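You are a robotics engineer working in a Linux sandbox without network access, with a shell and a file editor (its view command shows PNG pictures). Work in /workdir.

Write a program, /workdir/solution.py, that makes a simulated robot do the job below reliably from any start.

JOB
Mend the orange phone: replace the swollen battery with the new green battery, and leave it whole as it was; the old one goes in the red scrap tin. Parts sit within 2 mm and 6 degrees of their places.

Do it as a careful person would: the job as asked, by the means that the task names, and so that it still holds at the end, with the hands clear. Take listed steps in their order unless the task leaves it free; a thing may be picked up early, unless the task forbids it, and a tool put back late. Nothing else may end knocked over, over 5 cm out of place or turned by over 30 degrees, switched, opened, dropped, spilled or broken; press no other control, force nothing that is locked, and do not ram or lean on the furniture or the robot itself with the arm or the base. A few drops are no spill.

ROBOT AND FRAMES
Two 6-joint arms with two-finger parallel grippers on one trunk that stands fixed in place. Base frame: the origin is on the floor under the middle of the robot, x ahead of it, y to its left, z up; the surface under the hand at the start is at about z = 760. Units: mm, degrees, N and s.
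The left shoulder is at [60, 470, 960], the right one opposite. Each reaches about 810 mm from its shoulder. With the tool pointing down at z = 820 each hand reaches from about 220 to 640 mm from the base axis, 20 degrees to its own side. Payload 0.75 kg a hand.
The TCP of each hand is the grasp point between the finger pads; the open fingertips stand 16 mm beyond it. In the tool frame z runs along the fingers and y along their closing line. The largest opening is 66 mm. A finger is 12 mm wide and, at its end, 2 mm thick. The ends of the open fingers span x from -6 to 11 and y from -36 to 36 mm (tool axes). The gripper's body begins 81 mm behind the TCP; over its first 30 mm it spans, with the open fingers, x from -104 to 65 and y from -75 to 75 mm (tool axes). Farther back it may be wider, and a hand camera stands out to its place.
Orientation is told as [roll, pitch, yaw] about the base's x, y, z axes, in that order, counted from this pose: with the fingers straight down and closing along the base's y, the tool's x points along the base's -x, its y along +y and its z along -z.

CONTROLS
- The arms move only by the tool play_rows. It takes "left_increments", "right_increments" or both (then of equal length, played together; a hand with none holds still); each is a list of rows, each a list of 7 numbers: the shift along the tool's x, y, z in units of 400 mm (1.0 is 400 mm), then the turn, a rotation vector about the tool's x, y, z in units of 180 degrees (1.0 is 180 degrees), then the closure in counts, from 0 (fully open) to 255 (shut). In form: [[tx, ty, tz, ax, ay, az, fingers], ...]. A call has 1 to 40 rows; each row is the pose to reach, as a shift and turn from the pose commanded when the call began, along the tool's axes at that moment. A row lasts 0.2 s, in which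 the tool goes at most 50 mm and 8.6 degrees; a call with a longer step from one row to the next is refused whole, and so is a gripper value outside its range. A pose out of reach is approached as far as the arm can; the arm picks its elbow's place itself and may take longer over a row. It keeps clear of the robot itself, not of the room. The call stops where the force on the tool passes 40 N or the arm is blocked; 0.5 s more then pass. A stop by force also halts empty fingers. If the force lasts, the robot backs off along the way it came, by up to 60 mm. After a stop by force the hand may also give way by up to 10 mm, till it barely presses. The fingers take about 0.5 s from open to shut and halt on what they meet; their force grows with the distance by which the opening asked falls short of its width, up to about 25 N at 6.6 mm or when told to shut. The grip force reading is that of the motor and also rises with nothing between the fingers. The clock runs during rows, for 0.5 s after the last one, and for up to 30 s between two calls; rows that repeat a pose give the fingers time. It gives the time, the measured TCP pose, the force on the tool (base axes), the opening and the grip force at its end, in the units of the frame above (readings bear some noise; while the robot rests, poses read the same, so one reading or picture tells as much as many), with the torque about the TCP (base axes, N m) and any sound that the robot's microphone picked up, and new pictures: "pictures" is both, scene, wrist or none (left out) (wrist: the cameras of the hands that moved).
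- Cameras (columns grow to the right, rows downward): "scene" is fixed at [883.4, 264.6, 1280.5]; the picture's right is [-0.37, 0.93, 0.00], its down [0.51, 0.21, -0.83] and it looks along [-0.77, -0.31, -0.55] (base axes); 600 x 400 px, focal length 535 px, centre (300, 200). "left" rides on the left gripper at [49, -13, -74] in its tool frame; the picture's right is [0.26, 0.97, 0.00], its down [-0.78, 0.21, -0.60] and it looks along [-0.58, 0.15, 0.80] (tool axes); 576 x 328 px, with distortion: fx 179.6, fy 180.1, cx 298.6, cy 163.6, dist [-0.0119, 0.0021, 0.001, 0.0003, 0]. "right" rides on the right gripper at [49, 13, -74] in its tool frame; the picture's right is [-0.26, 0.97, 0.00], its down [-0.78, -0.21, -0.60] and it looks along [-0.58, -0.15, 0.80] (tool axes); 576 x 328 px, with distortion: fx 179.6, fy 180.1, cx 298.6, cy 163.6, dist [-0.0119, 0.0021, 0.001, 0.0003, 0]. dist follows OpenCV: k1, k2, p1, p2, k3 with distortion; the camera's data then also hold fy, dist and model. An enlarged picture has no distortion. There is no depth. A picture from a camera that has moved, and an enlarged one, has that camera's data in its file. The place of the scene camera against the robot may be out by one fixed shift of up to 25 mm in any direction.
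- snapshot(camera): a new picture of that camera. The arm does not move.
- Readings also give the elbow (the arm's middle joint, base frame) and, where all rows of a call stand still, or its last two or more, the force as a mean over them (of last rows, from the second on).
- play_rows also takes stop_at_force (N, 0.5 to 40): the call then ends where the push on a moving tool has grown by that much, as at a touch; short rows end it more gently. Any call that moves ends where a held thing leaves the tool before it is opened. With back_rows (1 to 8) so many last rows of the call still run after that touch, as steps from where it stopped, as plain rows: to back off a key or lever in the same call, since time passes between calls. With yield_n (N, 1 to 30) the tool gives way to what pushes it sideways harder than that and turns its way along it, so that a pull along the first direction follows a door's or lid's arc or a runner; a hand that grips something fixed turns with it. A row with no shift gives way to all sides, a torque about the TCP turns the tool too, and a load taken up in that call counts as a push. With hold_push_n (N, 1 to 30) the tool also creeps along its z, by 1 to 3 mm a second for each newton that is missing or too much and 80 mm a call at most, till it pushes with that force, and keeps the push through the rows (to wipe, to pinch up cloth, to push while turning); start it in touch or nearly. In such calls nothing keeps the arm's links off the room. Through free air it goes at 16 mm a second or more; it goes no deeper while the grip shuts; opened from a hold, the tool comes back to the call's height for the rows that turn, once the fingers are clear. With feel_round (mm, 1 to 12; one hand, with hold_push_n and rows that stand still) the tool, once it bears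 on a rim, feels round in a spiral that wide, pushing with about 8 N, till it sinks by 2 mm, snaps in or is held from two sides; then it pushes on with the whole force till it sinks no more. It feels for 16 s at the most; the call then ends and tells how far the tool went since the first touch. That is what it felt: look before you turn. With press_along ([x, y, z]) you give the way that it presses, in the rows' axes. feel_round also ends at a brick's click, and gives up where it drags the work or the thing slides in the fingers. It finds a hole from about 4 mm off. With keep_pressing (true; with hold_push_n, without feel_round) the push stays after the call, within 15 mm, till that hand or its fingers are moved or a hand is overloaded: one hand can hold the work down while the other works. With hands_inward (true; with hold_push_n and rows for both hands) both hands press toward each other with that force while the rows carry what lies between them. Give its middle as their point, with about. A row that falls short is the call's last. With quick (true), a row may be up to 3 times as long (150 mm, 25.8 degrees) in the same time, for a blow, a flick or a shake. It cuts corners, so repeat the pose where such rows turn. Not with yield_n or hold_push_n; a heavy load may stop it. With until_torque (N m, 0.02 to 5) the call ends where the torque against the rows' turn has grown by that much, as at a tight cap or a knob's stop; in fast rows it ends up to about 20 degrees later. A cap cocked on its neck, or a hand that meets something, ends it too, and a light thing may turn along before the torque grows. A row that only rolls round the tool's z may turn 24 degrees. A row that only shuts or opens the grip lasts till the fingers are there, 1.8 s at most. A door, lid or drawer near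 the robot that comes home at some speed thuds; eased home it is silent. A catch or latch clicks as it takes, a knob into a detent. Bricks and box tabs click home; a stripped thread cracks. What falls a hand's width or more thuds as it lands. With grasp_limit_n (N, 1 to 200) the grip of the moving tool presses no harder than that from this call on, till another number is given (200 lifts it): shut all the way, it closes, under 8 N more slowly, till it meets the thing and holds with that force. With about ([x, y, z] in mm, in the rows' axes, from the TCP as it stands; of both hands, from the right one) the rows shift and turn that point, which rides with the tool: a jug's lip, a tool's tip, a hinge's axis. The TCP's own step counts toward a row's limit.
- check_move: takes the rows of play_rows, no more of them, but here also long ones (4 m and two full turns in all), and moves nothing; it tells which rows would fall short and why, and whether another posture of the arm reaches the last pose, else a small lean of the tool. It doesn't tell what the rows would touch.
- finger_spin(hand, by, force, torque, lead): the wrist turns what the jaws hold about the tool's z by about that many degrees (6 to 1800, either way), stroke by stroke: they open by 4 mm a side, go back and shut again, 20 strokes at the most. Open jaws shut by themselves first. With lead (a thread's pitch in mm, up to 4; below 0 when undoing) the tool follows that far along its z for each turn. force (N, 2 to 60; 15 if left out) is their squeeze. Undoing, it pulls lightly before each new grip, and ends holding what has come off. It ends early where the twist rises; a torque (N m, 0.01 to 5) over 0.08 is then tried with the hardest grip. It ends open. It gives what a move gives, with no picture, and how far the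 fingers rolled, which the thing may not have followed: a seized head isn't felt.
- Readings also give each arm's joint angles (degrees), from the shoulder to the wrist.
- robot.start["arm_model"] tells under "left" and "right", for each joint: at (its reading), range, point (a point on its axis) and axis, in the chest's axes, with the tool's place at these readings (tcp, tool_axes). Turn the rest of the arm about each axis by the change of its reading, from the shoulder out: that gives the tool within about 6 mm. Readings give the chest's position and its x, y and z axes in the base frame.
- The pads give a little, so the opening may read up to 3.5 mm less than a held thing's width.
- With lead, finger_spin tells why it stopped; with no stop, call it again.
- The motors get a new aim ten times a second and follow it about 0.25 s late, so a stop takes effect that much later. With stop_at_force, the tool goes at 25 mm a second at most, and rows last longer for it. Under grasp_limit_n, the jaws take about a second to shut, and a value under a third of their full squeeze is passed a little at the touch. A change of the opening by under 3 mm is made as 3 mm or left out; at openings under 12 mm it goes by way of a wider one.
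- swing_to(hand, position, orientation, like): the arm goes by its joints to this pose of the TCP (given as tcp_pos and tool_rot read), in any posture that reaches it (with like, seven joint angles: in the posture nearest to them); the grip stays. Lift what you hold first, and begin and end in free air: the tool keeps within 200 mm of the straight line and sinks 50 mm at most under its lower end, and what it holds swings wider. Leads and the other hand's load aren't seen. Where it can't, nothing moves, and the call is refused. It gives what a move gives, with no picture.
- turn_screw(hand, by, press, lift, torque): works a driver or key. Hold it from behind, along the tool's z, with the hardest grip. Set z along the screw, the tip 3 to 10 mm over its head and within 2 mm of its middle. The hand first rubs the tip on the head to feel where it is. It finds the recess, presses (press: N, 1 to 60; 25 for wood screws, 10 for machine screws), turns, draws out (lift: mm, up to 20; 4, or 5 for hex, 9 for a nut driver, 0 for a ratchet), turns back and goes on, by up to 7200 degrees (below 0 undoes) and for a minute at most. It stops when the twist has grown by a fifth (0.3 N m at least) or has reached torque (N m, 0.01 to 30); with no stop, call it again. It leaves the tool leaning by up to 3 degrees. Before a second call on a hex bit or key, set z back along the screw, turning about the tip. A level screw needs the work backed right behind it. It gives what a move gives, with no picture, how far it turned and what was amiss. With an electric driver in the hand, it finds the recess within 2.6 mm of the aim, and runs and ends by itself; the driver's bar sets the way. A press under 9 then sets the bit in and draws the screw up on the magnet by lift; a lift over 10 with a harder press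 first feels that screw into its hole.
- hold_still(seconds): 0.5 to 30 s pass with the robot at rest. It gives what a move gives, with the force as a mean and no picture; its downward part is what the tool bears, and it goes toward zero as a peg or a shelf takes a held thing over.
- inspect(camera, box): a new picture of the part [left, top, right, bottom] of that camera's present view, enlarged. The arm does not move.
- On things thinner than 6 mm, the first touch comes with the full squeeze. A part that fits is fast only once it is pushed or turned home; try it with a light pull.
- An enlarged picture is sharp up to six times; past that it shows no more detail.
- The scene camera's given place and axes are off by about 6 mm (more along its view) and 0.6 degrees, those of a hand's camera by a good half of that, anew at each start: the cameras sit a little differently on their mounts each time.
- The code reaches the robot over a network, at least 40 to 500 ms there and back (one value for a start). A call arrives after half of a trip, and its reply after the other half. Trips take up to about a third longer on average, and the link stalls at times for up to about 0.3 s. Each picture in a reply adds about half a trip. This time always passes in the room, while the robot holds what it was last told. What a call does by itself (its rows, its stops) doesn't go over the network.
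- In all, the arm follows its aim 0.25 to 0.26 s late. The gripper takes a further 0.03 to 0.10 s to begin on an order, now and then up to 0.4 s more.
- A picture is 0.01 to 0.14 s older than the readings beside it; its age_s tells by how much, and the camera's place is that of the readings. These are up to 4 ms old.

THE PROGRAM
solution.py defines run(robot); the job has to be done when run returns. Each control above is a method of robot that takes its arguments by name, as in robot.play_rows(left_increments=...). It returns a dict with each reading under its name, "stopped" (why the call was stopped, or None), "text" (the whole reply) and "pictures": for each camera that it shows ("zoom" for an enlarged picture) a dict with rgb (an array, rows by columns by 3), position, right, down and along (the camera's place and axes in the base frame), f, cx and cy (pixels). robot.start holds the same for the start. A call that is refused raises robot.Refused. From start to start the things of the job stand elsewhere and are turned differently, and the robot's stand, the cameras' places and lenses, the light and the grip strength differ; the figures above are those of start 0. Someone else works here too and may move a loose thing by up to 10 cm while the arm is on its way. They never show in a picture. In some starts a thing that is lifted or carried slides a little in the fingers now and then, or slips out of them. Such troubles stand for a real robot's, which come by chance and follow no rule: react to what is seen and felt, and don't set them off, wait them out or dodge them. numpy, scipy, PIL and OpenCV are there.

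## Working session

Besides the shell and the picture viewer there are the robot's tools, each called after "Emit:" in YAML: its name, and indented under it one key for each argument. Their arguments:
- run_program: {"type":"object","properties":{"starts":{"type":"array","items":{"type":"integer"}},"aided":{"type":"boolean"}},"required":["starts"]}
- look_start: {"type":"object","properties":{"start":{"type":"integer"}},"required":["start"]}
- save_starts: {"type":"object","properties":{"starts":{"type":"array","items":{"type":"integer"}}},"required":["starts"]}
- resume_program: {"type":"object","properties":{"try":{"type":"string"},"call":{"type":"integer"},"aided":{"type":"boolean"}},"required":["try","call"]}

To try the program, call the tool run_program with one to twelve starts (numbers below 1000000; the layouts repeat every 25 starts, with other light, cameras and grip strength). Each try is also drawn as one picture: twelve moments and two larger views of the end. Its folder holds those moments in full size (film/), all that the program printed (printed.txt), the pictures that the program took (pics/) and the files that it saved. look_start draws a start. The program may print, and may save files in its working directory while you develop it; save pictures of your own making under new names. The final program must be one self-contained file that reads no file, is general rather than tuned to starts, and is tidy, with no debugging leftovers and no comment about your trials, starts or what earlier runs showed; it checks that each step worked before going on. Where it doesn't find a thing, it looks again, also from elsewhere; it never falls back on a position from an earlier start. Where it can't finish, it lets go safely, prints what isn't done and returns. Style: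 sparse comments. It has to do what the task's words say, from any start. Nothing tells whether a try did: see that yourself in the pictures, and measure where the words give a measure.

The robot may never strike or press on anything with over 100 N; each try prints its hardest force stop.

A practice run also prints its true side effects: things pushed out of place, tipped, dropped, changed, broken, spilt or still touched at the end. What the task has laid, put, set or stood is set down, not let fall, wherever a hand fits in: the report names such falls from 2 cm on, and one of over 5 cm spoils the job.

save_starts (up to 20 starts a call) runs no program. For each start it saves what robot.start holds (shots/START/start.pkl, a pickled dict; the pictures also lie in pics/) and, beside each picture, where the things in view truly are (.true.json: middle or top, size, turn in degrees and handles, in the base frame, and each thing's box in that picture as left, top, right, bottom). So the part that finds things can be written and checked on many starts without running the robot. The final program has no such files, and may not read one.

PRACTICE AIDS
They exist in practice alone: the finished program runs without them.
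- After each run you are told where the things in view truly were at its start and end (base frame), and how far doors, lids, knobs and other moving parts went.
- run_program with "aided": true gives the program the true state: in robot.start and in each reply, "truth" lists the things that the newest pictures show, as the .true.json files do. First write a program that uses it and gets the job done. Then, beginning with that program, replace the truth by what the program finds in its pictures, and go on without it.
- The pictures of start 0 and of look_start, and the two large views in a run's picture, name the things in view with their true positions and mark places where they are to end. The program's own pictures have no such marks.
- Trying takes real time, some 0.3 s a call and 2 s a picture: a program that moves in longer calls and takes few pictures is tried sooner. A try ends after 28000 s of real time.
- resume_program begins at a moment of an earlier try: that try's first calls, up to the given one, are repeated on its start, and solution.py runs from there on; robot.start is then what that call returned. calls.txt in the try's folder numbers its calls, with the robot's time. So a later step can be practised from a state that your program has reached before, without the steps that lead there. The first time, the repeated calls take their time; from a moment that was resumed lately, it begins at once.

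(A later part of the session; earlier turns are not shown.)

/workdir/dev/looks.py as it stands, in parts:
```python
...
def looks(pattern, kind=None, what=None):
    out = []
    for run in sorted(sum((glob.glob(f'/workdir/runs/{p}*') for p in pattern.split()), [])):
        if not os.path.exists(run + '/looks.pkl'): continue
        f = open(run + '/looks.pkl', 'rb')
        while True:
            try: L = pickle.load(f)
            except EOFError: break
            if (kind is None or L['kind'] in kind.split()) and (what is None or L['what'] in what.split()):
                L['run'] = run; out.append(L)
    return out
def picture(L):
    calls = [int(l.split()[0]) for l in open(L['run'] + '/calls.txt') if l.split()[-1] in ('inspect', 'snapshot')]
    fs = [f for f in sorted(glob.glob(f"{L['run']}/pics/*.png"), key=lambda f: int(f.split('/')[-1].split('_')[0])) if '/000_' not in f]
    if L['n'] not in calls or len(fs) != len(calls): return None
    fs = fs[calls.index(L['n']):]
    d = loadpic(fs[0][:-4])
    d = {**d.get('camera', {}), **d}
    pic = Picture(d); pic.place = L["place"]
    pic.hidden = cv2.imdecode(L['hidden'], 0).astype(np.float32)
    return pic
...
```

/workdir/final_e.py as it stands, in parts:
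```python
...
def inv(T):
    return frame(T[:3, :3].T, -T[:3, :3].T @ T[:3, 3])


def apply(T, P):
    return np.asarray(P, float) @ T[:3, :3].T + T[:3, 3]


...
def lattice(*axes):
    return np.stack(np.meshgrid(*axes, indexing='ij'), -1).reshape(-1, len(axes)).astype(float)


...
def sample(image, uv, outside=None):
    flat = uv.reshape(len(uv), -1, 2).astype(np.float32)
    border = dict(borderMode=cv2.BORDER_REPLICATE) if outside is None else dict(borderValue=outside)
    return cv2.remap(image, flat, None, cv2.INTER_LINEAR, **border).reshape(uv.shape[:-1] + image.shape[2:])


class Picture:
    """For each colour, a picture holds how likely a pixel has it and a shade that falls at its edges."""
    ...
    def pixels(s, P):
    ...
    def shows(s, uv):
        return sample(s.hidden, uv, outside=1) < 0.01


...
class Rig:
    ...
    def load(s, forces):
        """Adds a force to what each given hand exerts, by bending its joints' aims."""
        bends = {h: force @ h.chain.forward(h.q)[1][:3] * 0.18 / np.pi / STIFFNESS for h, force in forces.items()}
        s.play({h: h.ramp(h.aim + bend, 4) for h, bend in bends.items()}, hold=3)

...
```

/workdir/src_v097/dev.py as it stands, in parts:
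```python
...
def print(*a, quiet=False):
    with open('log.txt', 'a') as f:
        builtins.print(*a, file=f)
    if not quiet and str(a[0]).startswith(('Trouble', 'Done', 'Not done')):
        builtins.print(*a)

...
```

```bash
cd /workdir && awk '/^== refit/{f=1} f' runs/105_start135/log.txt | grep -v "settled\|lowered\|press\|misfit" | sed 's/ q \[.*open/ open/' | cut -c1-175 | sed -n 1,62p; sed -n '/^def facing/,/^def cand/p' src/see.py; sed -n '/^class Kind/,/^def shut_phone/p' src/see.py | head -60
```

```text
== refit the door  (call 203, t 243.1)
   truth: phone [344, 52, 767] y-84 t0 | new [343, 62, 769] y-84 t0 | door [433, 83, 762] y-85 t0 | old [440, 217, 767] y190 t0
CHECKPOINT steprefitdoor 203
   fetch door left [ -8. 0. 2.4 0. 20. 180. ] 0.21
   #206 left wide door at [439.4 68.6 759.8 -0.3 -0.3 -80.4] tip [ -7.9 1.8 47.3 -0.1 19.9 179.8] [[0.99, 1.0]]
   #207 left zoom door at [439.5 68.6 759.6 -0.2 -0.2 -80.5] tip [ -8. 1.8 47.5 -0. 19.9 179.9] 1.0
   #209 left zoom door at [440.1 69.2 759.3 -0. -0.1 -80.2] tip [ -8.1 0.3 13.2 0.3 20. 179.8] 1.0
   #212 left zoom door at [440.3 69. 759. 0.1 -0.1 -80.1] tip [ -7.9 -1. 2.7 0.4 20.1 -179.6] 1.0
   #214 left zoom door at [440.8 69.2 759. 0.1 -0. -80.1] tip [ -7.8 -0. 2.5 0.3 20.2 -179.6] 0.98
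   #217 left held door at [417. 104.6 799.1 -0.1 -0.1 -87.5] tip [ -7.8 0.1 2.5 0. 20.5 -179.7] 0.87
   #217 left wide phone at [355.2 47.1 758.1 1. -0.2 -78.6] tip [-51.7 73.9 42.3 1.3 20.5 171.9] [[0.59, 0.99], [0.55, 0.99]]
   #218 left held door at [417. 104.6 799. -0.1 -0.2 -87.4] tip [ -7.8 0.1 2.5 0. 20.3 -179.7] 0.89
   #218 left zoom phone at [355.1 47. 757.9 0.9 -0.2 -78.7] tip [-51.9 73.9 42.7 1.1 20.5 171.9] 0.95
#220 t261.9 left at [358.7  58.5 800.4] lag [  0.    0.  -10.6] F [-1.5  1.2 -0.1] open 0.0 ['stopped in row 6 (left hand): the held thing left the tool; the commanded pose is
Trouble: stopped in row 6 (left hand): the held thing left the tool; the commanded pose is now the measured one
   at call 220 [('left', array([358.7,  58.5, 800.4]), 0.0, array([-1.5,  1.2, -0.1])), ('right', array([ 302.8, -282. ,  967.9]), 66.0, array([ 1.2,  1.2, -0.4]))]
   truth: phone [344, 52, 767] y-84 t0 | new [343, 62, 769] y-84 t0 | door [375, 84, 768] y-77 t15 | old [440, 217, 767] y190 t0
   fetch door left [ -8. 0. 2.4 0. 20. 180. ] 0.71
   #229 left wide door at [382.3 71.7 759.8 -0. 0.5 -71.7] tip [ 7.8 -24.1 48.5 -0.4 20.6 171.8] [[0.83, 0.82]]
   #230 left zoom door at [382. 71.8 763.8 -15.3 1.3 -71.9] tip [ 7.4 -34.7 36.8 -16.4 18.6 166.4] 0.84
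   #234 left zoom door at [386.5 66.6 767.2 -14.9 0. -71.9] tip [ -12.5 -1.5 7.9 0.4 18.9 -179.9] 0.99
   #238 left zoom door at [386.8 66.7 766.9 -14.8 0.1 -71.8] tip [ -9.5 -0.1 4.7 0.5 19.9 -179.1] 0.99
   narrowed 54.9
   #245 left zoom door at [386.6 66.9 766.8 -14.8 0.1 -71.8] tip [ -6.5 1.5 4.2 -0.3 20.4 179.7] 1.0
   narrowed 49.8
   #253 left zoom door at [400.4 77.8 761.4 27.6 9. 106.4] tip [ 0.4 15.7 1.7 -13.6 12.4 1.3] 0.76
Trouble: the left hand cannot reach there
   at call 253 [('left', array([387.3,  75.8, 770. ]), 49.5, array([0.3, 1.5, 8.6])), ('right', array([ 302.8, -282. ,  967.9]), 66.0, array([-0.2,  0.2, -0.6]))]
   truth: phone [344, 52, 767] y-84 t0 | new [343, 62, 769] y-84 t0 | door [406, 91, 784] y98 t113 | old [440, 217, 767] y190 t0
   #256 scene door MOVED to [413.3 108.6 761.4 0. 0. 97.5] from [400.4 77.8 761.4 27.6 9. 106.4] 0
   fetch door left [ -8. 0. 0.7 0. 0. 180. ] 1.42
   #258 left wide door at [418.4 77. 753.8 0.2 1.1 -77.5] tip [-23. 0.6 53.9 0.1 -1.5 -4.7] [[0.91, 0.99]]
   #259 left zoom door at [418. 77.6 754.1 -0.9 4.2 -78. ] tip [-25.2 -0.3 52.2 1.5 -4.5 -4.4] 0.74
   #262 left wide door at [417.2 75.7 752.3 0.3 1. -77.8] tip [-11. 1.2 48. 0.9 -3. 179.7] [[0.99, 0.92]]
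   #263 left zoom door at [417.6 75.7 754.2 -1.1 -0.5 -77.8] tip [ -9.9 -0.2 46.4 -0.4 -4.5 179.7] 0.97
Trouble: the door lies elsewhere
   at call 263 [('left', array([416. ,  85.9, 800.5]), 58.8, array([ 0.4, -0.6,  0.7])), ('right', array([ 302.8, -282. ,  967.9]), 66.0, array([ 0.6,  0.4, -0.3]))]
   truth: phone [344, 52, 767] y-84 t0 | new [343, 62, 769] y-84 t0 | door [419, 92, 762] y99 t180 | old [440, 217, 767] y190 t0
   fetch door left [-32. 0. 2.4 0. 20. 180. ] 2.49
   #268 left wide door at [428.6 79.7 757.4 0.4 0.6 -76.5] tip [-30.1 -12.2 45. 1.5 21.3 179.3] [[0.94, 0.98]]
   #269 left zoom door at [429. 79.4 759.1 0.6 -0.4 -76.5] tip [-29.7 -12.4 43.9 1.7 20.3 179.4] 1.0
   #272 left zoom door at [430.4 79.2 758.2 0.3 0.4 -76.2] tip [-33.1 -0.3 12.1 -0.2 21.1 179.8] 1.0
   #275 left zoom door at [429.9 79. 757.8 0.3 0.3 -76.2] tip [-31.6 1.2 2.4 -0.1 20.1 180. ] 1.0
   #277 left zoom door at [431. 79.2 757.8 0.5 0.1 -76.9] tip [ -31.9 0.1 2.4 -0.1 19.7 -179.3] 1.0
   #280 left held door at [471.7 31. 796.4 0.1 -0.3 -89.8] tip [ -31.9 0.1 2.5 0. 19.4 -179.4] 0.99
   #290 left wide door at [469.2 27.5 759.4 0.6 0.5 -90.6] tip [ -31. 6. 55.9 0.5 20.7 -178.7] [[0.98, 0.96]]
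   #291 left zoom door at [469.6 27.2 761. -0.2 0.2 -90.6] tip [ -30.9 4.8 54.6 -0.4 20.4 -179. ] 1.0
   fetch door left [ -8. 0. 1.6 0. 10. 180. ] 2.18
   #294 left wide door at [463.3 26.7 756.6 -0.2 -0. -91.4] tip [ -7.5 6.3 50.6 0. 10.1 -179.1] [[0.96, 0.92]]
   #295 left zoom door at [463.8 26.1 758.6 -0.5 -0.6 -91.3] tip [ -7.7 5.5 48.8 -0.3 9.6 -179.3] 1.0
   #298 left zoom door at [464.7 26.6 758.4 -0.4 -0.5 -90.8] tip [ -8.2 -0.9 10.1 0.1 9.9 179.4] 1.0
   #301 left zoom door at [464.8 26.6 758.5 -0.3 -0.4 -90.8] tip [ -7.8 -1.1 1.3 0.3 10.1 179.9] 1.0
   #303 left zoom door at [464. 26. 758.5 -0.3 -0.3 -90.8] tip [ -7.8 0.1 1.3 0.2 10.3 180. ] 1.0
   #306 left held door at [434.6 29.8 794.3 0.2 1.6 -78.7] tip [ -7.2 0.6 4.1 0. 12.2 180. ] 0.89
   #306 left wide phone at [344.3 45.7 759.6 1. 0.1 -79.7] tip [ 24.6 87.1 37.5 0.8 10.6 -178.9] [[0.61, 0.85]]
   #307 left held door at [435.2 29.2 797.1 0.2 -0.7 -78.7] tip [ -7.8 0.1 1.5 0. 9.9 180. ] 0.83
   #307 left zoom phone at [344.8 45.7 759.9 1. 0.1 -79.9] tip [ 24.1 86.7 37.2 0.8 10.7 -178.6] 0.91
   #312 left held door at [343.8 49.5 777.8 1.1 -0. -79.6] tip [ -7.8 0.1 1.5 0. 9.4 179.8] 0.91
   #312 left zoom phone at [345. 52.1 756.7 0.9 0.1 -78.6] tip [ -5.5 -1. 22.6 -0.2 9.6 178.8] 1.0
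   #318 left held door at [344.2 53.6 769.9 0.9 0.1 -78.6] tip [ -7.9 0.1 1.4 0. 9.3 179.9] 0.92
   #318 left zoom phone at [345.5 52.1 756.6 1. -0.1 -78.5] tip [ -9.7 -0.7 14.8 0.1 9.1 179.9] 1.0
   #323 left held door at [345.8 52.3 768.6 1. -0.3 -78.5] tip [ -7.8 0.1 1.5 0. 9.2 179.9] 0.91
def facing(pic, T, kind, like):
    """The pose or the same end for end: whichever has the pale spot in its place, else the one more like another."""
    def evidence(A):
        def paleness(points):
            return sample(pic.paleness, pic.pixels(apply(A, np.c_[points[:, :2], np.full(len(points), kind.top)]))).mean()

        likeness = 0.015 * A[:3, 0] @ like[:3, 0]
        if kind.spot is None:
            return likeness
        return likeness + paleness(area(*kind.spot, 1)) - paleness(outline(*np.add(kind.spot, (-3, 3, 3))))

    return max(T, kind.end_for_end(T), key=evidence)


def printed(pic, T):
    """Whether the upper face of a battery bears print."""
    uv = pic.pixels(apply(T, lattice(np.arange(-22, 22, 0.4), np.arange(-12, 12, 0.4), (NEW.top,)).reshape(-1, 60, 3)))
    grey = cv2.blur(sample(pic.rgb, uv).sum(-1) + 30, (2, 2))
    ink = cv2.morphologyEx(grey, cv2.MORPH_CLOSE, square(9)) > 1.2 * grey
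    return bool((ink & pic.shows(uv)).mean() > 0.03)


def normals(pic, T, P, N, D):
    uv = pic.pixels(apply(T, P))
    t = pic.pixels(apply(T, P + 0.05 * D)) - uv
    n = np.c_[t[:, 1], -t[:, 0]] / (np.linalg.norm(t, axis=1)[:, None] + 1e-9)
    return uv, n * np.sign(((pic.pixels(apply(T, P + 0.05 * N)) - uv) * n).sum(1))[:, None]


def shades_at(pic, colour, uv, blur=0):
    out = np.zeros(uv.shape[:-1])
    for c in np.unique(colour):
        shade = cv2.GaussianBlur(pic.shades[c], (0, 0), blur) if blur else pic.shades[c]
        out[colour == c] = sample(shade, uv[colour == c])
    return out


def best_shift(pic, T, edges, shifts, gap):
    """The pose shifted so that the strongest steps of colour fall on its edges."""
    P, N, D, colour = edges(apply(inv(T), pic.place[:3, 3]))
    n = gap * normals(pic, T, P, N, D)[1][:, None]
    uv = pic.pixels(apply(T, P[:, None] + shifts))
    step = shades_at(pic, colour, uv - n, gap / 2) - shades_at(pic, colour, uv + n, gap / 2)
    return T @ frame(p=shifts[(np.clip(step, -0.7, 0.7) * pic.shows(uv - n) * pic.shows(uv + n)).sum(0).argmax()])


def halfway(pic, uv, n):
    """How far along n the colour is half way from one side's to the other's."""
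    offset = np.zeros(len(uv))
    for _ in range(2):
        c = sample(pic.rgb, uv[:, None] + (offset[:, None] + np.arange(-3, 3.1, 0.5))[..., None] * n[:, None])
        inner, outer = c[:, :2].mean(1), c[:, -2:].mean(1)
        share = np.einsum('ijk,ik->ij', c[:, 2:-2] - outer[:, None], inner - outer) / (((inner - outer) ** 2).sum(1)[:, None] + 1)
        offset = np.clip(offset + (np.clip(share, -0.2, 1.2).mean(1) - 0.5) * 4.5, -2, 2)
    return offset


def fit(pic, T, edges, radii, sigma):
    """Draws a thing's edges onto those of the picture. Gives the pose and the share of edges found."""
    prior = T
    for radius in radii:
        P, N, D, colour = edges(apply(inv(T), pic.place[:3, 3]))
        uv, n = normals(pic, T, P, N, D)
        shown = pic.shows(uv + 2 * n) & pic.shows(uv - 2 * n)
        if shown.sum() < 30:
            return T, 0.0
        s = np.arange(-radius - 1, radius + 1.01, 0.5)
        line = uv[:, None] + s[None, :, None] * n[:, None]
        profile, clear = shades_at(pic, colour, line), pic.shows(line)
        step = (profile[:, :-4] - profile[:, 4:]) * clear[:, :-4] * clear[:, 4:]
        k = np.clip(step.argmax(1), 1, step.shape[1] - 2)
        a, b, c = (step[np.arange(len(k)), k + j] for j in (-1, 0, 1))
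        ok = shown & (b >= a) & (b >= c) & (b > 0.07)
        target = (uv * n).sum(1) + s[k + 2] + halfway(pic, uv + s[k + 2, None] * n, n)
        for turn in range(5):
            at = (pic.pixels(apply(T, P)) * n).sum(1)
            J = np.stack([(pic.pixels(apply(T @ delta(e * 0.01), P)) * n).sum(1) - at for e in np.eye(6)], 1) / 0.01
            scale = max(0.5, radius / (2 + 2 * turn))
            w = ok * np.clip(b / 0.25, 0, 1) / (1 + ((target - at) / scale) ** 2) ** 2
            hold = np.diag((4 * scale / np.asarray(sigma, float)) ** 2)
            T = T @ delta(np.linalg.solve(J.T @ (J * w[:, None]) + hold, J.T @ (w * (target - at)) + hold @ undelta(inv(T) @ prior)))
    pic.last = dict(uv=uv, ok=ok, shown=shown, res=target - at, P=P, b=b)  #DEV
    return T, (ok & (np.abs(target - at) < 1.5)).sum() / shown.sum()


def track(pic, guesses, kind, turns):
    """Fits a thing that lies within a centimetre and about these angles of one of the guessed poses."""
    sigma, span = (50, 50, 50, *turns), np.arange(-10, 10.1)
    fits = []
    for T in guesses:
        fits.append(fit(pic, T, kind.edges, (10, 6, 3, 2), sigma))
        if fits[-1][1] < 0.9:
            shifted = best_shift(pic, T, kind.edges, lattice(span, span, (0,)), 4)
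            fits.append(fit(pic, shifted, kind.edges, (8, 5, 3, 2), sigma))
    return max(fits, key=lambda result: result[1])


def gauge(pic, T):
    """Fits the shut phone's cap and door each by itself. Gives its pose, the door's offset and the share of edges found."""
    wide, flat = (16, 10, 6, 3, 2), (50, 50, 0.001, 0.001, 0.001, 20)
    T = fit(pic, T, prism(HEAD), wide, flat)[0]
    offset = inv(T) @ best_shift(pic, T, prism(TAIL), lattice(range(-16, 1), range(-10, 11), (0,)), 5)
    for radii in [wide] + [(6, 3, 2)] * 5:
        cap, door = fit(pic, T, prism(HEAD), radii, flat)[0], fit(pic, T @ offset, prism(TAIL), radii, flat)[0]
        offset = inv(cap) @ door
        T, share = fit(pic, cap, shut_phone(offset).edges, radii, (50, 50, 50, 15, 15, 20))
    return T, offset, share


def candidates(pic, kind, near, reach, tilt):
class Kind:
    """A thing's box, patches of colour and edges; if it looks the same turned about a middle, a spot may tell."""

    def __init__(s, u0, u1, half, top, patches=None, edges=None, middle=None, spot=None, face=None):
        s.low, s.high = np.array([u0, -half, 0.0]), np.array([u1, half, top])
        s.top = top
        s.corners = lattice(*zip(s.low - 0.7, s.high + 0.7))
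        s.sole = lattice(np.linspace(u0, u1, 9), np.linspace(-half, half, 5), (0,))
        s.patches, s.edges, s.middle, s.spot, s.face = patches, edges, middle, spot, face or top

    def span(s, grip):
        """The size along the closing line of a grip."""
        return round(np.abs(grip[:3, 1]) @ (s.high - s.low))

    def end_for_end(s, T):
        return T if s.middle is None else T @ pose(2 * s.middle, yaw=180)


def skirt(points, top):
    return walls(points, np.where(between(points[:, 0], -42, -18), top, top - 5), top, ORANGE)


SHELL = outline(-56, 56, 24, 9, 9)
LENS = walls(outline(39.4, 48.6, 4.6, 4.6, 4.6) * (1, 1, -1, -1), 14.1, 14.1, ORANGE)
HEAD = np.vstack([walls(SHELL[SHELL[:, 0] > 26], 6.5, 14, ORANGE), LENS])
TAIL = skirt(SHELL[SHELL[:, 0] < 26], 14)


def shut_phone(door):
```

```bash
cd /workdir && ls runs/105_start135 | grep "fit2[3-9].*door\|fit30" | tr '\n' ' '; python3 - <<'E'
import cv2,numpy as np
d='/workdir/runs/105_start135/'
ims=[cv2.resize(cv2.imread(d+f'fit{n}_door_zoom.jpg'),(576,328),interpolation=cv2.INTER_AREA) for n in (214,245,253,269,277,303)]
cv2.imwrite('/workdir/pics/f135.png',np.vstack([np.hstack(ims[i:i+2]) for i in (0,2,4)]))
E
sed -n 1,75p src/see.py; sed -n '/^def battery/,/^SHUT/p' src/see.py; grep -n "def tips" -A4 src/*.py | head; ls dev
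```

```text
fit230_door_zoom.jpg fit234_door_zoom.jpg fit238_door_zoom.jpg fit245_door_zoom.jpg fit253_door_zoom.jpg fit258_door_wide.jpg fit259_door_zoom.jpg fit262_door_wide.jpg fit263_door_zoom.jpg fit268_door_wide.jpg fit269_door_zoom.jpg fit272_door_zoom.jpg fit275_door_zoom.jpg fit277_door_zoom.jpg fit280_door_held.jpg fit290_door_wide.jpg fit291_door_zoom.jpg fit294_door_wide.jpg fit295_door_zoom.jpg fit298_door_zoom.jpg fit301_door_zoom.jpg fit303_door_zoom.jpg fit306_door_held.jpg fit306_phone_wide.jpg fit307_door_held.jpg fit307_phone_zoom.jpg 
ORANGE, RED, GREEN, GREY, DARK = range(5)
CELL = 2.0


def rise(x, low, high):
    return np.clip((x - low) / (high - low), 0, 1)


def square(n):
    return np.ones((n, n), np.uint8)


def sample(image, uv, outside=None):
    flat = uv.reshape(len(uv), -1, 2).astype(np.float32)
    border = dict(borderMode=cv2.BORDER_REPLICATE) if outside is None else dict(borderValue=outside)
    return cv2.remap(image, flat, None, cv2.INTER_LINEAR, **border).reshape(uv.shape[:-1] + image.shape[2:])


class Picture:
    """For each colour, a picture holds how likely a pixel has it and a shade that falls at its edges."""

    def __init__(s, data):
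        s.data = data
        s.rgb = data['rgb'].astype(np.float32)
        s.place = frame(upright([data['right'], data['down'], data['along']]), data['position'])
        s.hidden = np.zeros(s.rgb.shape[:2], np.float32)
        r, g, b = cv2.split(cv2.GaussianBlur(s.rgb, (0, 0), 0.8))
        total = r + g + b + 30
        redness, yellowness = (r - g) / total, (g - b) / total
        warm = rise(redness - 0.45 * yellowness, 0.055, 0.085)
        hue = rise(yellowness / np.maximum(redness, 0.01), 0.2, 0.35)
        light = total / total[total > total.mean()].mean()
        lit, bright = rise(light, 0.25, 0.4), rise(light, 0.35, 0.65)
        s.likely = [warm * hue * lit, warm * (1 - hue), rise(-redness, 0.01, 0.04) * lit,
                    bright * rise(np.abs(redness) + yellowness, 0.11, 0.07), 1 - bright]
        around = cv2.GaussianBlur(total, (0, 0), 4) + 30
        shade = 6 * (r - g) / around
        s.paleness = np.log((b + 15) / (np.maximum(r, g) + 15))
        s.shades = [shade, shade - 3 * (g - b) / around, -shade, 10 * (b - 0.55 * r) / around, -np.sqrt(total / 100)]

    def pixels(s, P):
        d = s.data
        C = apply(inv(s.place), P)
        x, y = (C[..., i] / np.maximum(C[..., 2], 1) for i in (0, 1))
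        if 'dist' in d:
            k1, k2, p1, p2, k3 = d['dist']
            r = np.minimum(x * x + y * y, 5)
            x, y = x * k + 2 * p1 * x * y + p2 * (r + 2 * x * x), y * k + p1 * (r + 2 * y * y) + 2 * p2 * x * y
        return np.stack([d['cx'] - 0.5 + d['f'] * x, d['cy'] - 0.5 + d.get('fy', d['f']) * y], -1)

    def hide(s, P):
        """Marks what lies behind the convex body with these corners."""
        hull = cv2.convexHull(np.clip(s.pixels(P), -5000, 5000).astype(np.int32))
        cv2.fillConvexPoly(s.hidden, hull, 1)

    def shows(s, uv):
        return sample(s.hidden, uv, outside=1) < 0.01


def outline(u0, u1, half, r0=0.0, r1=0.0, step=1.5):
    """Points and outward normals round a rectangle with corner radii r0 at u0 and r1 at u1."""
    out = []
    for u, r, s in ((u0, r0, -1), (u1, r1, 1)):
        out += [(u, v, s, 0) for v in np.arange(-half + r + step / 2, half - r, step)]
        for t in (-1, 1):
            for a in np.arange(step / 2, r * np.pi / 2, step) / max(r, 1e-6):
                nu, nv = s * np.cos(a), t * np.sin(a)
                out.append((u - s * r + r * nu, t * (half - r) + r * nv, nu, nv))
    for t in (-1, 1):
        out += [(u, t * half, 0, t) for u in np.arange(u0 + r0 + step / 2, u1 - r1, step)]
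    return np.array(out, float)


def battery(colour, spot, *marks):
    """A battery with its label up, and the same with its blank back up."""
    label = outline(-26.5, 22.4, 17)
    front = prism(walls(label, np.where(label[:, 2] > 0, 5.2, 0), 5.2, colour), *marks)
    back = prism(walls(outline(-26.5, 26.5, 17), 0, 5.2, colour))
    return (Kind(-26.5, 26.5, 17, 5.2, {colour: patch(-26.5, 22.4, 17, 1.25)}, front, -2, spot),
            Kind(-26.5, 26.5, 17, 5.2, {colour: patch(-26.5, 26.5, 17, 1.25)}, back, 0))


STICKER = walls(outline(-23.25, -14.85, 12.15) * (1, 1, -1, -1), 5.2, 5.2, GREEN)
SHUT, OPEN = shut_phone(np.eye(4)), bare_phone()
src/geo.py:84:def tips(x=0, y=0, z=0, pitch=0, yaw=0):
src/geo.py-85-    """A pose of the fingertips; a positive pitch leans the hand away from its camera."""
src/geo.py-86-    return pose(x, y, z, 0, pitch, yaw) @ DOWN
src/geo.py-87-
arm.py
base.py
brief.sh
e1.py
e2.py
e3.py
e4.py
ends.sh
hand.py
harness.py
kin.py
lib.py
load.py
looks.py
mj.py
mont.py
names.py
probe.py
shut.pkl
slides.py
sub.py
t1.py
t2.py
t3.py
t4.py
vis.py
```

View /workdir/pics/f135.png

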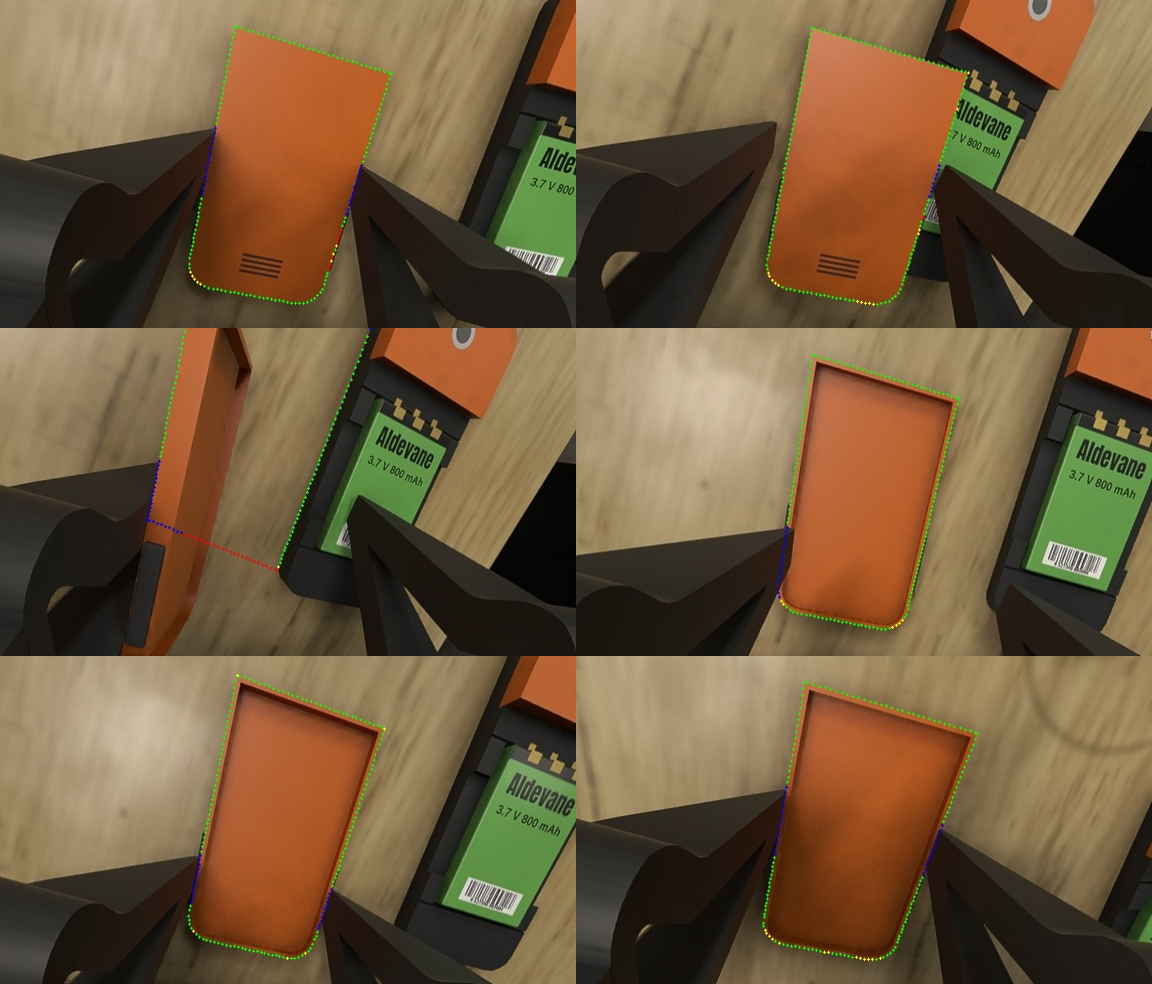

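```bash
cd /workdir && cat dev/looks.py; cat > /tmp/grille.py <<'E'
import glob,json,sys,pickle
sys.path.insert(0,'/workdir')
import numpy as np, cv2
import final_e as S
from multiprocessing import Pool
def looks(d):
    P=[p for p in sorted(glob.glob(d+'/pics/*.png'),key=lambda p:int(p.split('/')[-1].split('_')[0])) if 'zoom' in p]
    calls=[int(l.split()[0]) for l in open(d+'/calls.txt') if 'inspect' in l]
    if len(P)!=len(calls): return
    byn=dict(zip(calls,P))
    with open(d+'/looks.pkl','rb') as f:
        while True:
            try: L=pickle.load(f)
            except EOFError: return
            if L['kind']=='DOOR' and L['what']=='zoom' and L['T'] is not None and L['n'] in byn:
                p=byn[L['n']]; j=json.load(open(p[:-4]+'.json')); j['rgb']=cv2.imread(p)[...,::-1].copy()
                q=S.Picture(j); q.place=L['place']; q.hidden=cv2.imdecode(L['hidden'],0).astype(np.float32)
                yield L,q
def one(d):
    out=[]
    try:
      for L,q in looks(d):
        P=S.lattice(np.arange(-58,28,0.4),np.arange(-26,26,0.4),(5,)).reshape(-1,130,3)
        uv=q.pixels(S.apply(L['T'],P))
        out.append(dict(run=d.split('/')[-1],n=L['n'],share=L['share'],tilt=L['truth'].get('door',{}).get('tilt'),rgb=S.sample(q.rgb,uv).astype(np.uint8),shows=q.shows(uv),h=(S.inv(L['T'])@L['hand'])[2,3]))
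    except Exception as e: print(d,repr(e))
    return out
D=[f[:-10] for f in sorted(glob.glob('/workdir/runs/*/looks.pkl'))]
with Pool(2) as p: R=sum(p.map(one,D),[])
pickle.dump(R,open('/tmp/doors.pkl','wb'))
print(len(D),len(R),len({r['run'] for r in R}),sum((r['tilt'] or 0)>120 for r in R),{r['run'] for r in R if (r['tilt'] or 0)>120})
E
python3 /tmp/grille.py
```

```text
exec(open('/workdir/dev/lib.py').read())
def looks(pattern, kind=None, what=None):
    out = []
    for run in sorted(sum((glob.glob(f'/workdir/runs/{p}*') for p in pattern.split()), [])):
        if not os.path.exists(run + '/looks.pkl'): continue
        f = open(run + '/looks.pkl', 'rb')
        while True:
            try: L = pickle.load(f)
            except EOFError: break
            if (kind is None or L['kind'] in kind.split()) and (what is None or L['what'] in what.split()):
                L['run'] = run; out.append(L)
    return out
def picture(L):
    calls = [int(l.split()[0]) for l in open(L['run'] + '/calls.txt') if l.split()[-1] in ('inspect', 'snapshot')]
    fs = [f for f in sorted(glob.glob(f"{L['run']}/pics/*.png"), key=lambda f: int(f.split('/')[-1].split('_')[0])) if '/000_' not in f]
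    if L['n'] not in calls or len(fs) != len(calls): return None
    fs = fs[calls.index(L['n']):]
    d = loadpic(fs[0][:-4])
    d = {**d.get('camera', {}), **d}
    pic = Picture(d); pic.place = L["place"]
    pic.hidden = cv2.imdecode(L['hidden'], 0).astype(np.float32)
    return pic
def tag(L): return f"{L['run'].split('/')[-1]}#{L['n']} {L['what']}"
178 245 39 21 {'105_start135'}
```

```bash
cd /workdir && cat > /tmp/grille2.py <<'E'
import pickle,numpy as np,cv2
R=pickle.load(open('/tmp/doors.pkl','rb'))
U=np.arange(-58,28,0.4);V=np.arange(-26,26,0.4)
rows=[]
for r in R:
    res=[]
    for (u0,u1) in ((-51,-39),(9,21)):
        sel=np.ix_((U>=u0)&(U<u1),np.abs(V)<9)
        grey=cv2.blur(r['rgb'][sel].astype(np.float32).sum(-1)+30,(2,2))
        ink=cv2.morphologyEx(grey,cv2.MORPH_CLOSE,np.ones((9,9),np.uint8))>1.2*grey
        ink2=cv2.morphologyEx(grey,cv2.MORPH_CLOSE,np.ones((21,21),np.uint8))>1.15*grey
        res.append((round(float((ink&r['shows'][sel]).mean()),3),round(float((ink2&r['shows'][sel]).mean()),3),round(float(r['shows'][sel].mean()),2)))
    rows.append((r['tilt'],r['run'],r['n'],round(r['h']),r['share'],*res))
up=[x for x in rows if (x[0] or 0)<90]; dn=[x for x in rows if (x[0] or 0)>=90]
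for x in sorted(up,key=lambda x:x[5][1])[:22]: print(x)
print('median',np.median([x[5][:2] for x in up],axis=0),'max other',max(x[6][1] for x in up))
for x in dn: print(x)
E
python3 /tmp/grille2.py; cat src/x14.py src/x16.py src/x18.py src/xh.py | cut -c1-170
```

```text
(None, '080_start187', 272, 49, 0.99, (0.0, 0.0, 0.0), (0.0, 0.0, 1.0))
(None, '079_start173', 263, 44, 1.0, (0.041, 0.063, 0.3), (0.0, 0.0, 0.67))
(None, '084_start193', 228, 45, 0.98, (0.204, 0.234, 1.0), (0.0, 0.0, 0.69))
(None, '079_start220', 92, 59, 1.0, (0.142, 0.242, 1.0), (0.0, 0.0, 1.0))
(None, '079_start220', 197, 47, 1.0, (0.14, 0.246, 1.0), (0.0, 0.0, 1.0))
(None, '079_start220', 200, 11, 0.91, (0.176, 0.253, 1.0), (0.0, 0.0, 1.0))
(None, '079_start220', 208, 2, 0.94, (0.201, 0.263, 1.0), (0.0, 0.0, 1.0))
(None, '079_start220', 206, 2, 0.99, (0.199, 0.277, 1.0), (0.0, 0.0, 1.0))
(None, '080_start187', 310, 2, 0.88, (0.207, 0.278, 1.0), (0.0, 0.0, 1.0))
(None, '080_start187', 312, 2, 0.85, (0.213, 0.28, 1.0), (0.0, 0.0, 1.0))
(None, '079_start170', 88, 57, 1.0, (0.13, 0.281, 1.0), (0.0, 0.0, 1.0))
(None, '080_start184', 228, 9, 1.0, (0.221, 0.284, 1.0), (0.0, 0.0, 1.0))
(None, '079_start170', 189, 47, 1.0, (0.16, 0.288, 1.0), (0.0, 0.0, 1.0))
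(None, '080_start184', 231, 3, 1.0, (0.232, 0.297, 1.0), (0.0, 0.0, 1.0))
(None, '079_start170', 197, 2, 0.91, (0.21, 0.301, 1.0), (0.0, 0.0, 1.0))
(None, '079_start170', 192, 11, 0.92, (0.19, 0.304, 1.0), (0.0, 0.0, 1.0))
(None, '080_start187', 306, 10, 0.88, (0.212, 0.304, 1.0), (0.0, 0.0, 1.0))
(None, '079_start170', 195, 2, 0.93, (0.199, 0.307, 1.0), (0.0, 0.0, 1.0))
(None, '080_start187', 288, 2, 1.0, (0.268, 0.307, 1.0), (0.0, 0.0, 1.0))
(None, '079_start174', 214, 3, 1.0, (0.239, 0.308, 1.0), (0.0, 0.0, 1.0))
(None, '080_start187', 286, 2, 0.99, (0.272, 0.308, 1.0), (0.0, 0.0, 1.0))
(None, '084_start187', 218, 45, 1.0, (0.277, 0.308, 1.0), (0.0, 0.0, 1.0))
median [0.305 0.318] max other 0.003
(113, '105_start135', 253, 2, 0.76, (0.0, 0.015, 0.16), (0.0, 0.002, 0.99))
(180, '105_start135', 259, 52, 0.74, (0.0, 0.0, 1.0), (0.0, 0.06, 1.0))
(180, '105_start135', 263, 46, 0.97, (0.0, 0.0, 1.0), (0.0, 0.0, 1.0))
(180, '105_start135', 269, 44, 1.0, (0.0, 0.0, 1.0), (0.0, 0.013, 1.0))
(180, '105_start135', 272, 12, 1.0, (0.0, 0.0, 1.0), (0.0, 0.07, 1.0))
(180, '105_start135', 275, 2, 1.0, (0.0, 0.0, 1.0), (0.0, 0.081, 1.0))
(180, '105_start135', 277, 2, 1.0, (0.0, 0.01, 1.0), (0.0, 0.07, 1.0))
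(180, '105_start135', 291, 55, 1.0, (0.0, 0.0, 1.0), (0.0, 0.068, 1.0))
(180, '105_start135', 295, 49, 1.0, (0.0, 0.0, 1.0), (0.0, 0.002, 1.0))
(180, '105_start135', 298, 10, 1.0, (0.0, 0.007, 1.0), (0.0, 0.0, 1.0))
(180, '105_start135', 301, 1, 1.0, (0.0, 0.003, 1.0), (0.0, 0.005, 1.0))
(180, '105_start135', 303, 1, 1.0, (0.0, 0.006, 1.0), (0.0, 0.001, 1.0))
(178, '105_start135', 508, 39, 0.97, (0.0, 0.012, 1.0), (0.0, 0.0, 1.0))
(178, '105_start135', 511, 10, 0.96, (0.0, 0.048, 1.0), (0.0, 0.005, 1.0))
(178, '105_start135', 515, 1, 0.99, (0.0, 0.043, 1.0), (0.0, 0.004, 1.0))
(178, '105_start135', 517, 1, 0.98, (0.0, 0.055, 1.0), (0.0, 0.008, 1.0))
(178, '105_start135', 1400, 41, 0.9, (0.0, 0.018, 1.0), (0.0, 0.029, 1.0))
(178, '105_start135', 1403, 12, 0.9, (0.0, 0.004, 1.0), (0.0, 0.079, 1.0))
(178, '105_start135', 1409, 3, 0.9, (0.0, 0.0, 1.0), (0.0, 0.066, 1.0))
(178, '105_start135', 1411, 3, 0.83, (0.0, 0.004, 1.0), (0.0, 0.059, 1.0))
(178, '105_start135', 1431, 40, 0.7, (0.107, 0.521, 1.0), (0.0, 0.0, 1.0))
(178, '105_start135', 1434, 55, 0.63, (0.0, 0.0, 1.0), (0.0, 0.0, 1.0))


def run(robot):
    now = robot.start
    robot = Counted(robot, 289)
    robot.start = pickle.load(open('/workdir/shots/203/start.pkl', 'rb'))
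    job = Job(robot)
    for h in job.hands:
        h.update(now, None)
    site = job.site
    for thing in (job.phone, job.new, job.tin):
        T = site.find(job.scene, thing, thing.T, 330)
        thing.T, thing.misses = at_height(job.scene, T, thing.T[2, 3]), 0
    site.rest.T = raised(job.new.T, -REST.top)
    site.bench = Bench(job.scene, site.lying())
    job.home = job.phone.T
    site.assign(job.new, job.phone, job.new.seat)
    site.assign(job.old, job.tin, pose(z=4))
    job.rig.catches = 1
    job.phone.misses = 1
    job.survey()
    for hand in job.hands:
        job.calibrate(hand)
        job.park(hand)
    for name, step in [('refit the door', job.close_phone), ('put the phone back', job.put_back)]:
        begin(job, name)
        if not job.attempt(step):
            print('Not done:', name)
            return
    robot.show()
    print('Done.')


def run(robot):
    robot = Counted(robot)
    job = Job(robot)
    def calibrate(hand):
        views = []
        for T in job.site.backdrops(hand)[:4]:
            job.fly(hand, T)
            note('stand', reltip(T))
            hand.calibrate([])
            hand.calibrate(views)
    job.calibrate = calibrate
    job.get_ready()
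    print('Done.')


def run(robot):
    start = robot.start
    robot, job = load(robot, '080_start182', 'steptakedoor')
    for t in job.site.things:
        t.squeeze = GENTLE if t is job.phone else FIRM
    for h in job.hands:
        h.update(start, None)
    job.home = level(job.phone.T)
    job.phone.T = pose(360, 30, BENCH, yaw=-90)
    job.rig.catches = -1
    job.rig.call('play_rows', left_increments=[[0, 0, 0, 0, 0, 0, 0]], right_increments=[[0, 0, 0, 0, 0, 0, 0]])
    steps = [('take off the door', job.open_phone),
             ('put the swollen battery in the tin', job.scrap_old), ('fit the new battery', lambda: job.seat(job.new)),
             ('refit the door', job.close_phone), ('put the phone back', job.put_back)]
    for k, (name, step) in enumerate(steps):
        begin(job, name)
        if not job.attempt(step):
            print('Not done:', name)
            return
    print('Done.')

def track(hand, shape, W, wide=False, tilt=20, pic=None):
    pic = pic or hand.picture(apply(W, SHAPES[shape](np.zeros(3))[0]), 22 if wide else 10)
    if wide:
        span = np.arange(-20, 20.1, 2)
        W = best_shift(pic, W, SHAPES[shape], lattice(span, span, (-8, 0, 8)), 5)
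    W, share = fit(pic, W, SHAPES[shape], (12, 6, 3, 2), (50, 50, 50, tilt, tilt, 20))
    note(f'#{hand.rig.robot.n}', hand.side, shape, 'tip in thing', reltip(inv(W) @ hand.T), 'share', share)
    draw(pic, f'fit{hand.rig.robot.n:03d}_{shape}')
    hand.pic = pic
    return W

def reach_in(hand, shape, W, grip, top, opening=WIDE, look=50):
    hand.asked = opening
    hand.travel(raised(W @ grip, look))
    W = track(hand, shape, W, True)
    hand.travel(raised(W @ grip, top + 10 - grip[2, 3]))
    hand.settle(raised(W @ grip, top + 6 - grip[2, 3]), (2, 2, 3))
    W = track(hand, shape, W, tilt=1)
    hand.settle(W @ grip, (1, 1, 0.7))
    return track(hand, shape, W, tilt=0.5)


def pull(L, R):
    L.rig.heard = ''
    z0 = L.T[2, 3]
    L.relax()
    for k in range(14):
        L.load(np.array([0, 0, 1.5]) if k else np.array([0, 0, 5.0]))
        if 'pop' in L.rig.heard or L.T[2, 3] > z0 + 12: break
    print('pulled', k, L.rig.heard)

def box(u0, u1, half, top, m=0.7):
    return lattice((u0 - m, u1 + m), (-half - m, half + m), (-m, top + m))

def both(hand, shape, G, body, W, wide=False, tilt=20):
    """G: the held thing in the hand."""
    P = np.vstack([apply(W, SHAPES['open'](np.zeros(3))[0]), apply(hand.T @ G, body)])
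    pic = hand.picture(P, 16)
    H, share = fit(pic, hand.T @ G, SHAPES[shape], (8, 4, 3, 2), (20, 20, 20, 10, 10, 10))
    draw(pic, f'fit{hand.rig.robot.n:03d}_{shape}')
    pic.hide(apply(H, body))
    W = track(hand, 'open', W, wide, tilt, pic)
    note('held', shape, 'tip in it', reltip(inv(H) @ hand.T), share, 'in phone', rel(inv(W) @ H))
    return inv(hand.T) @ H, W
```

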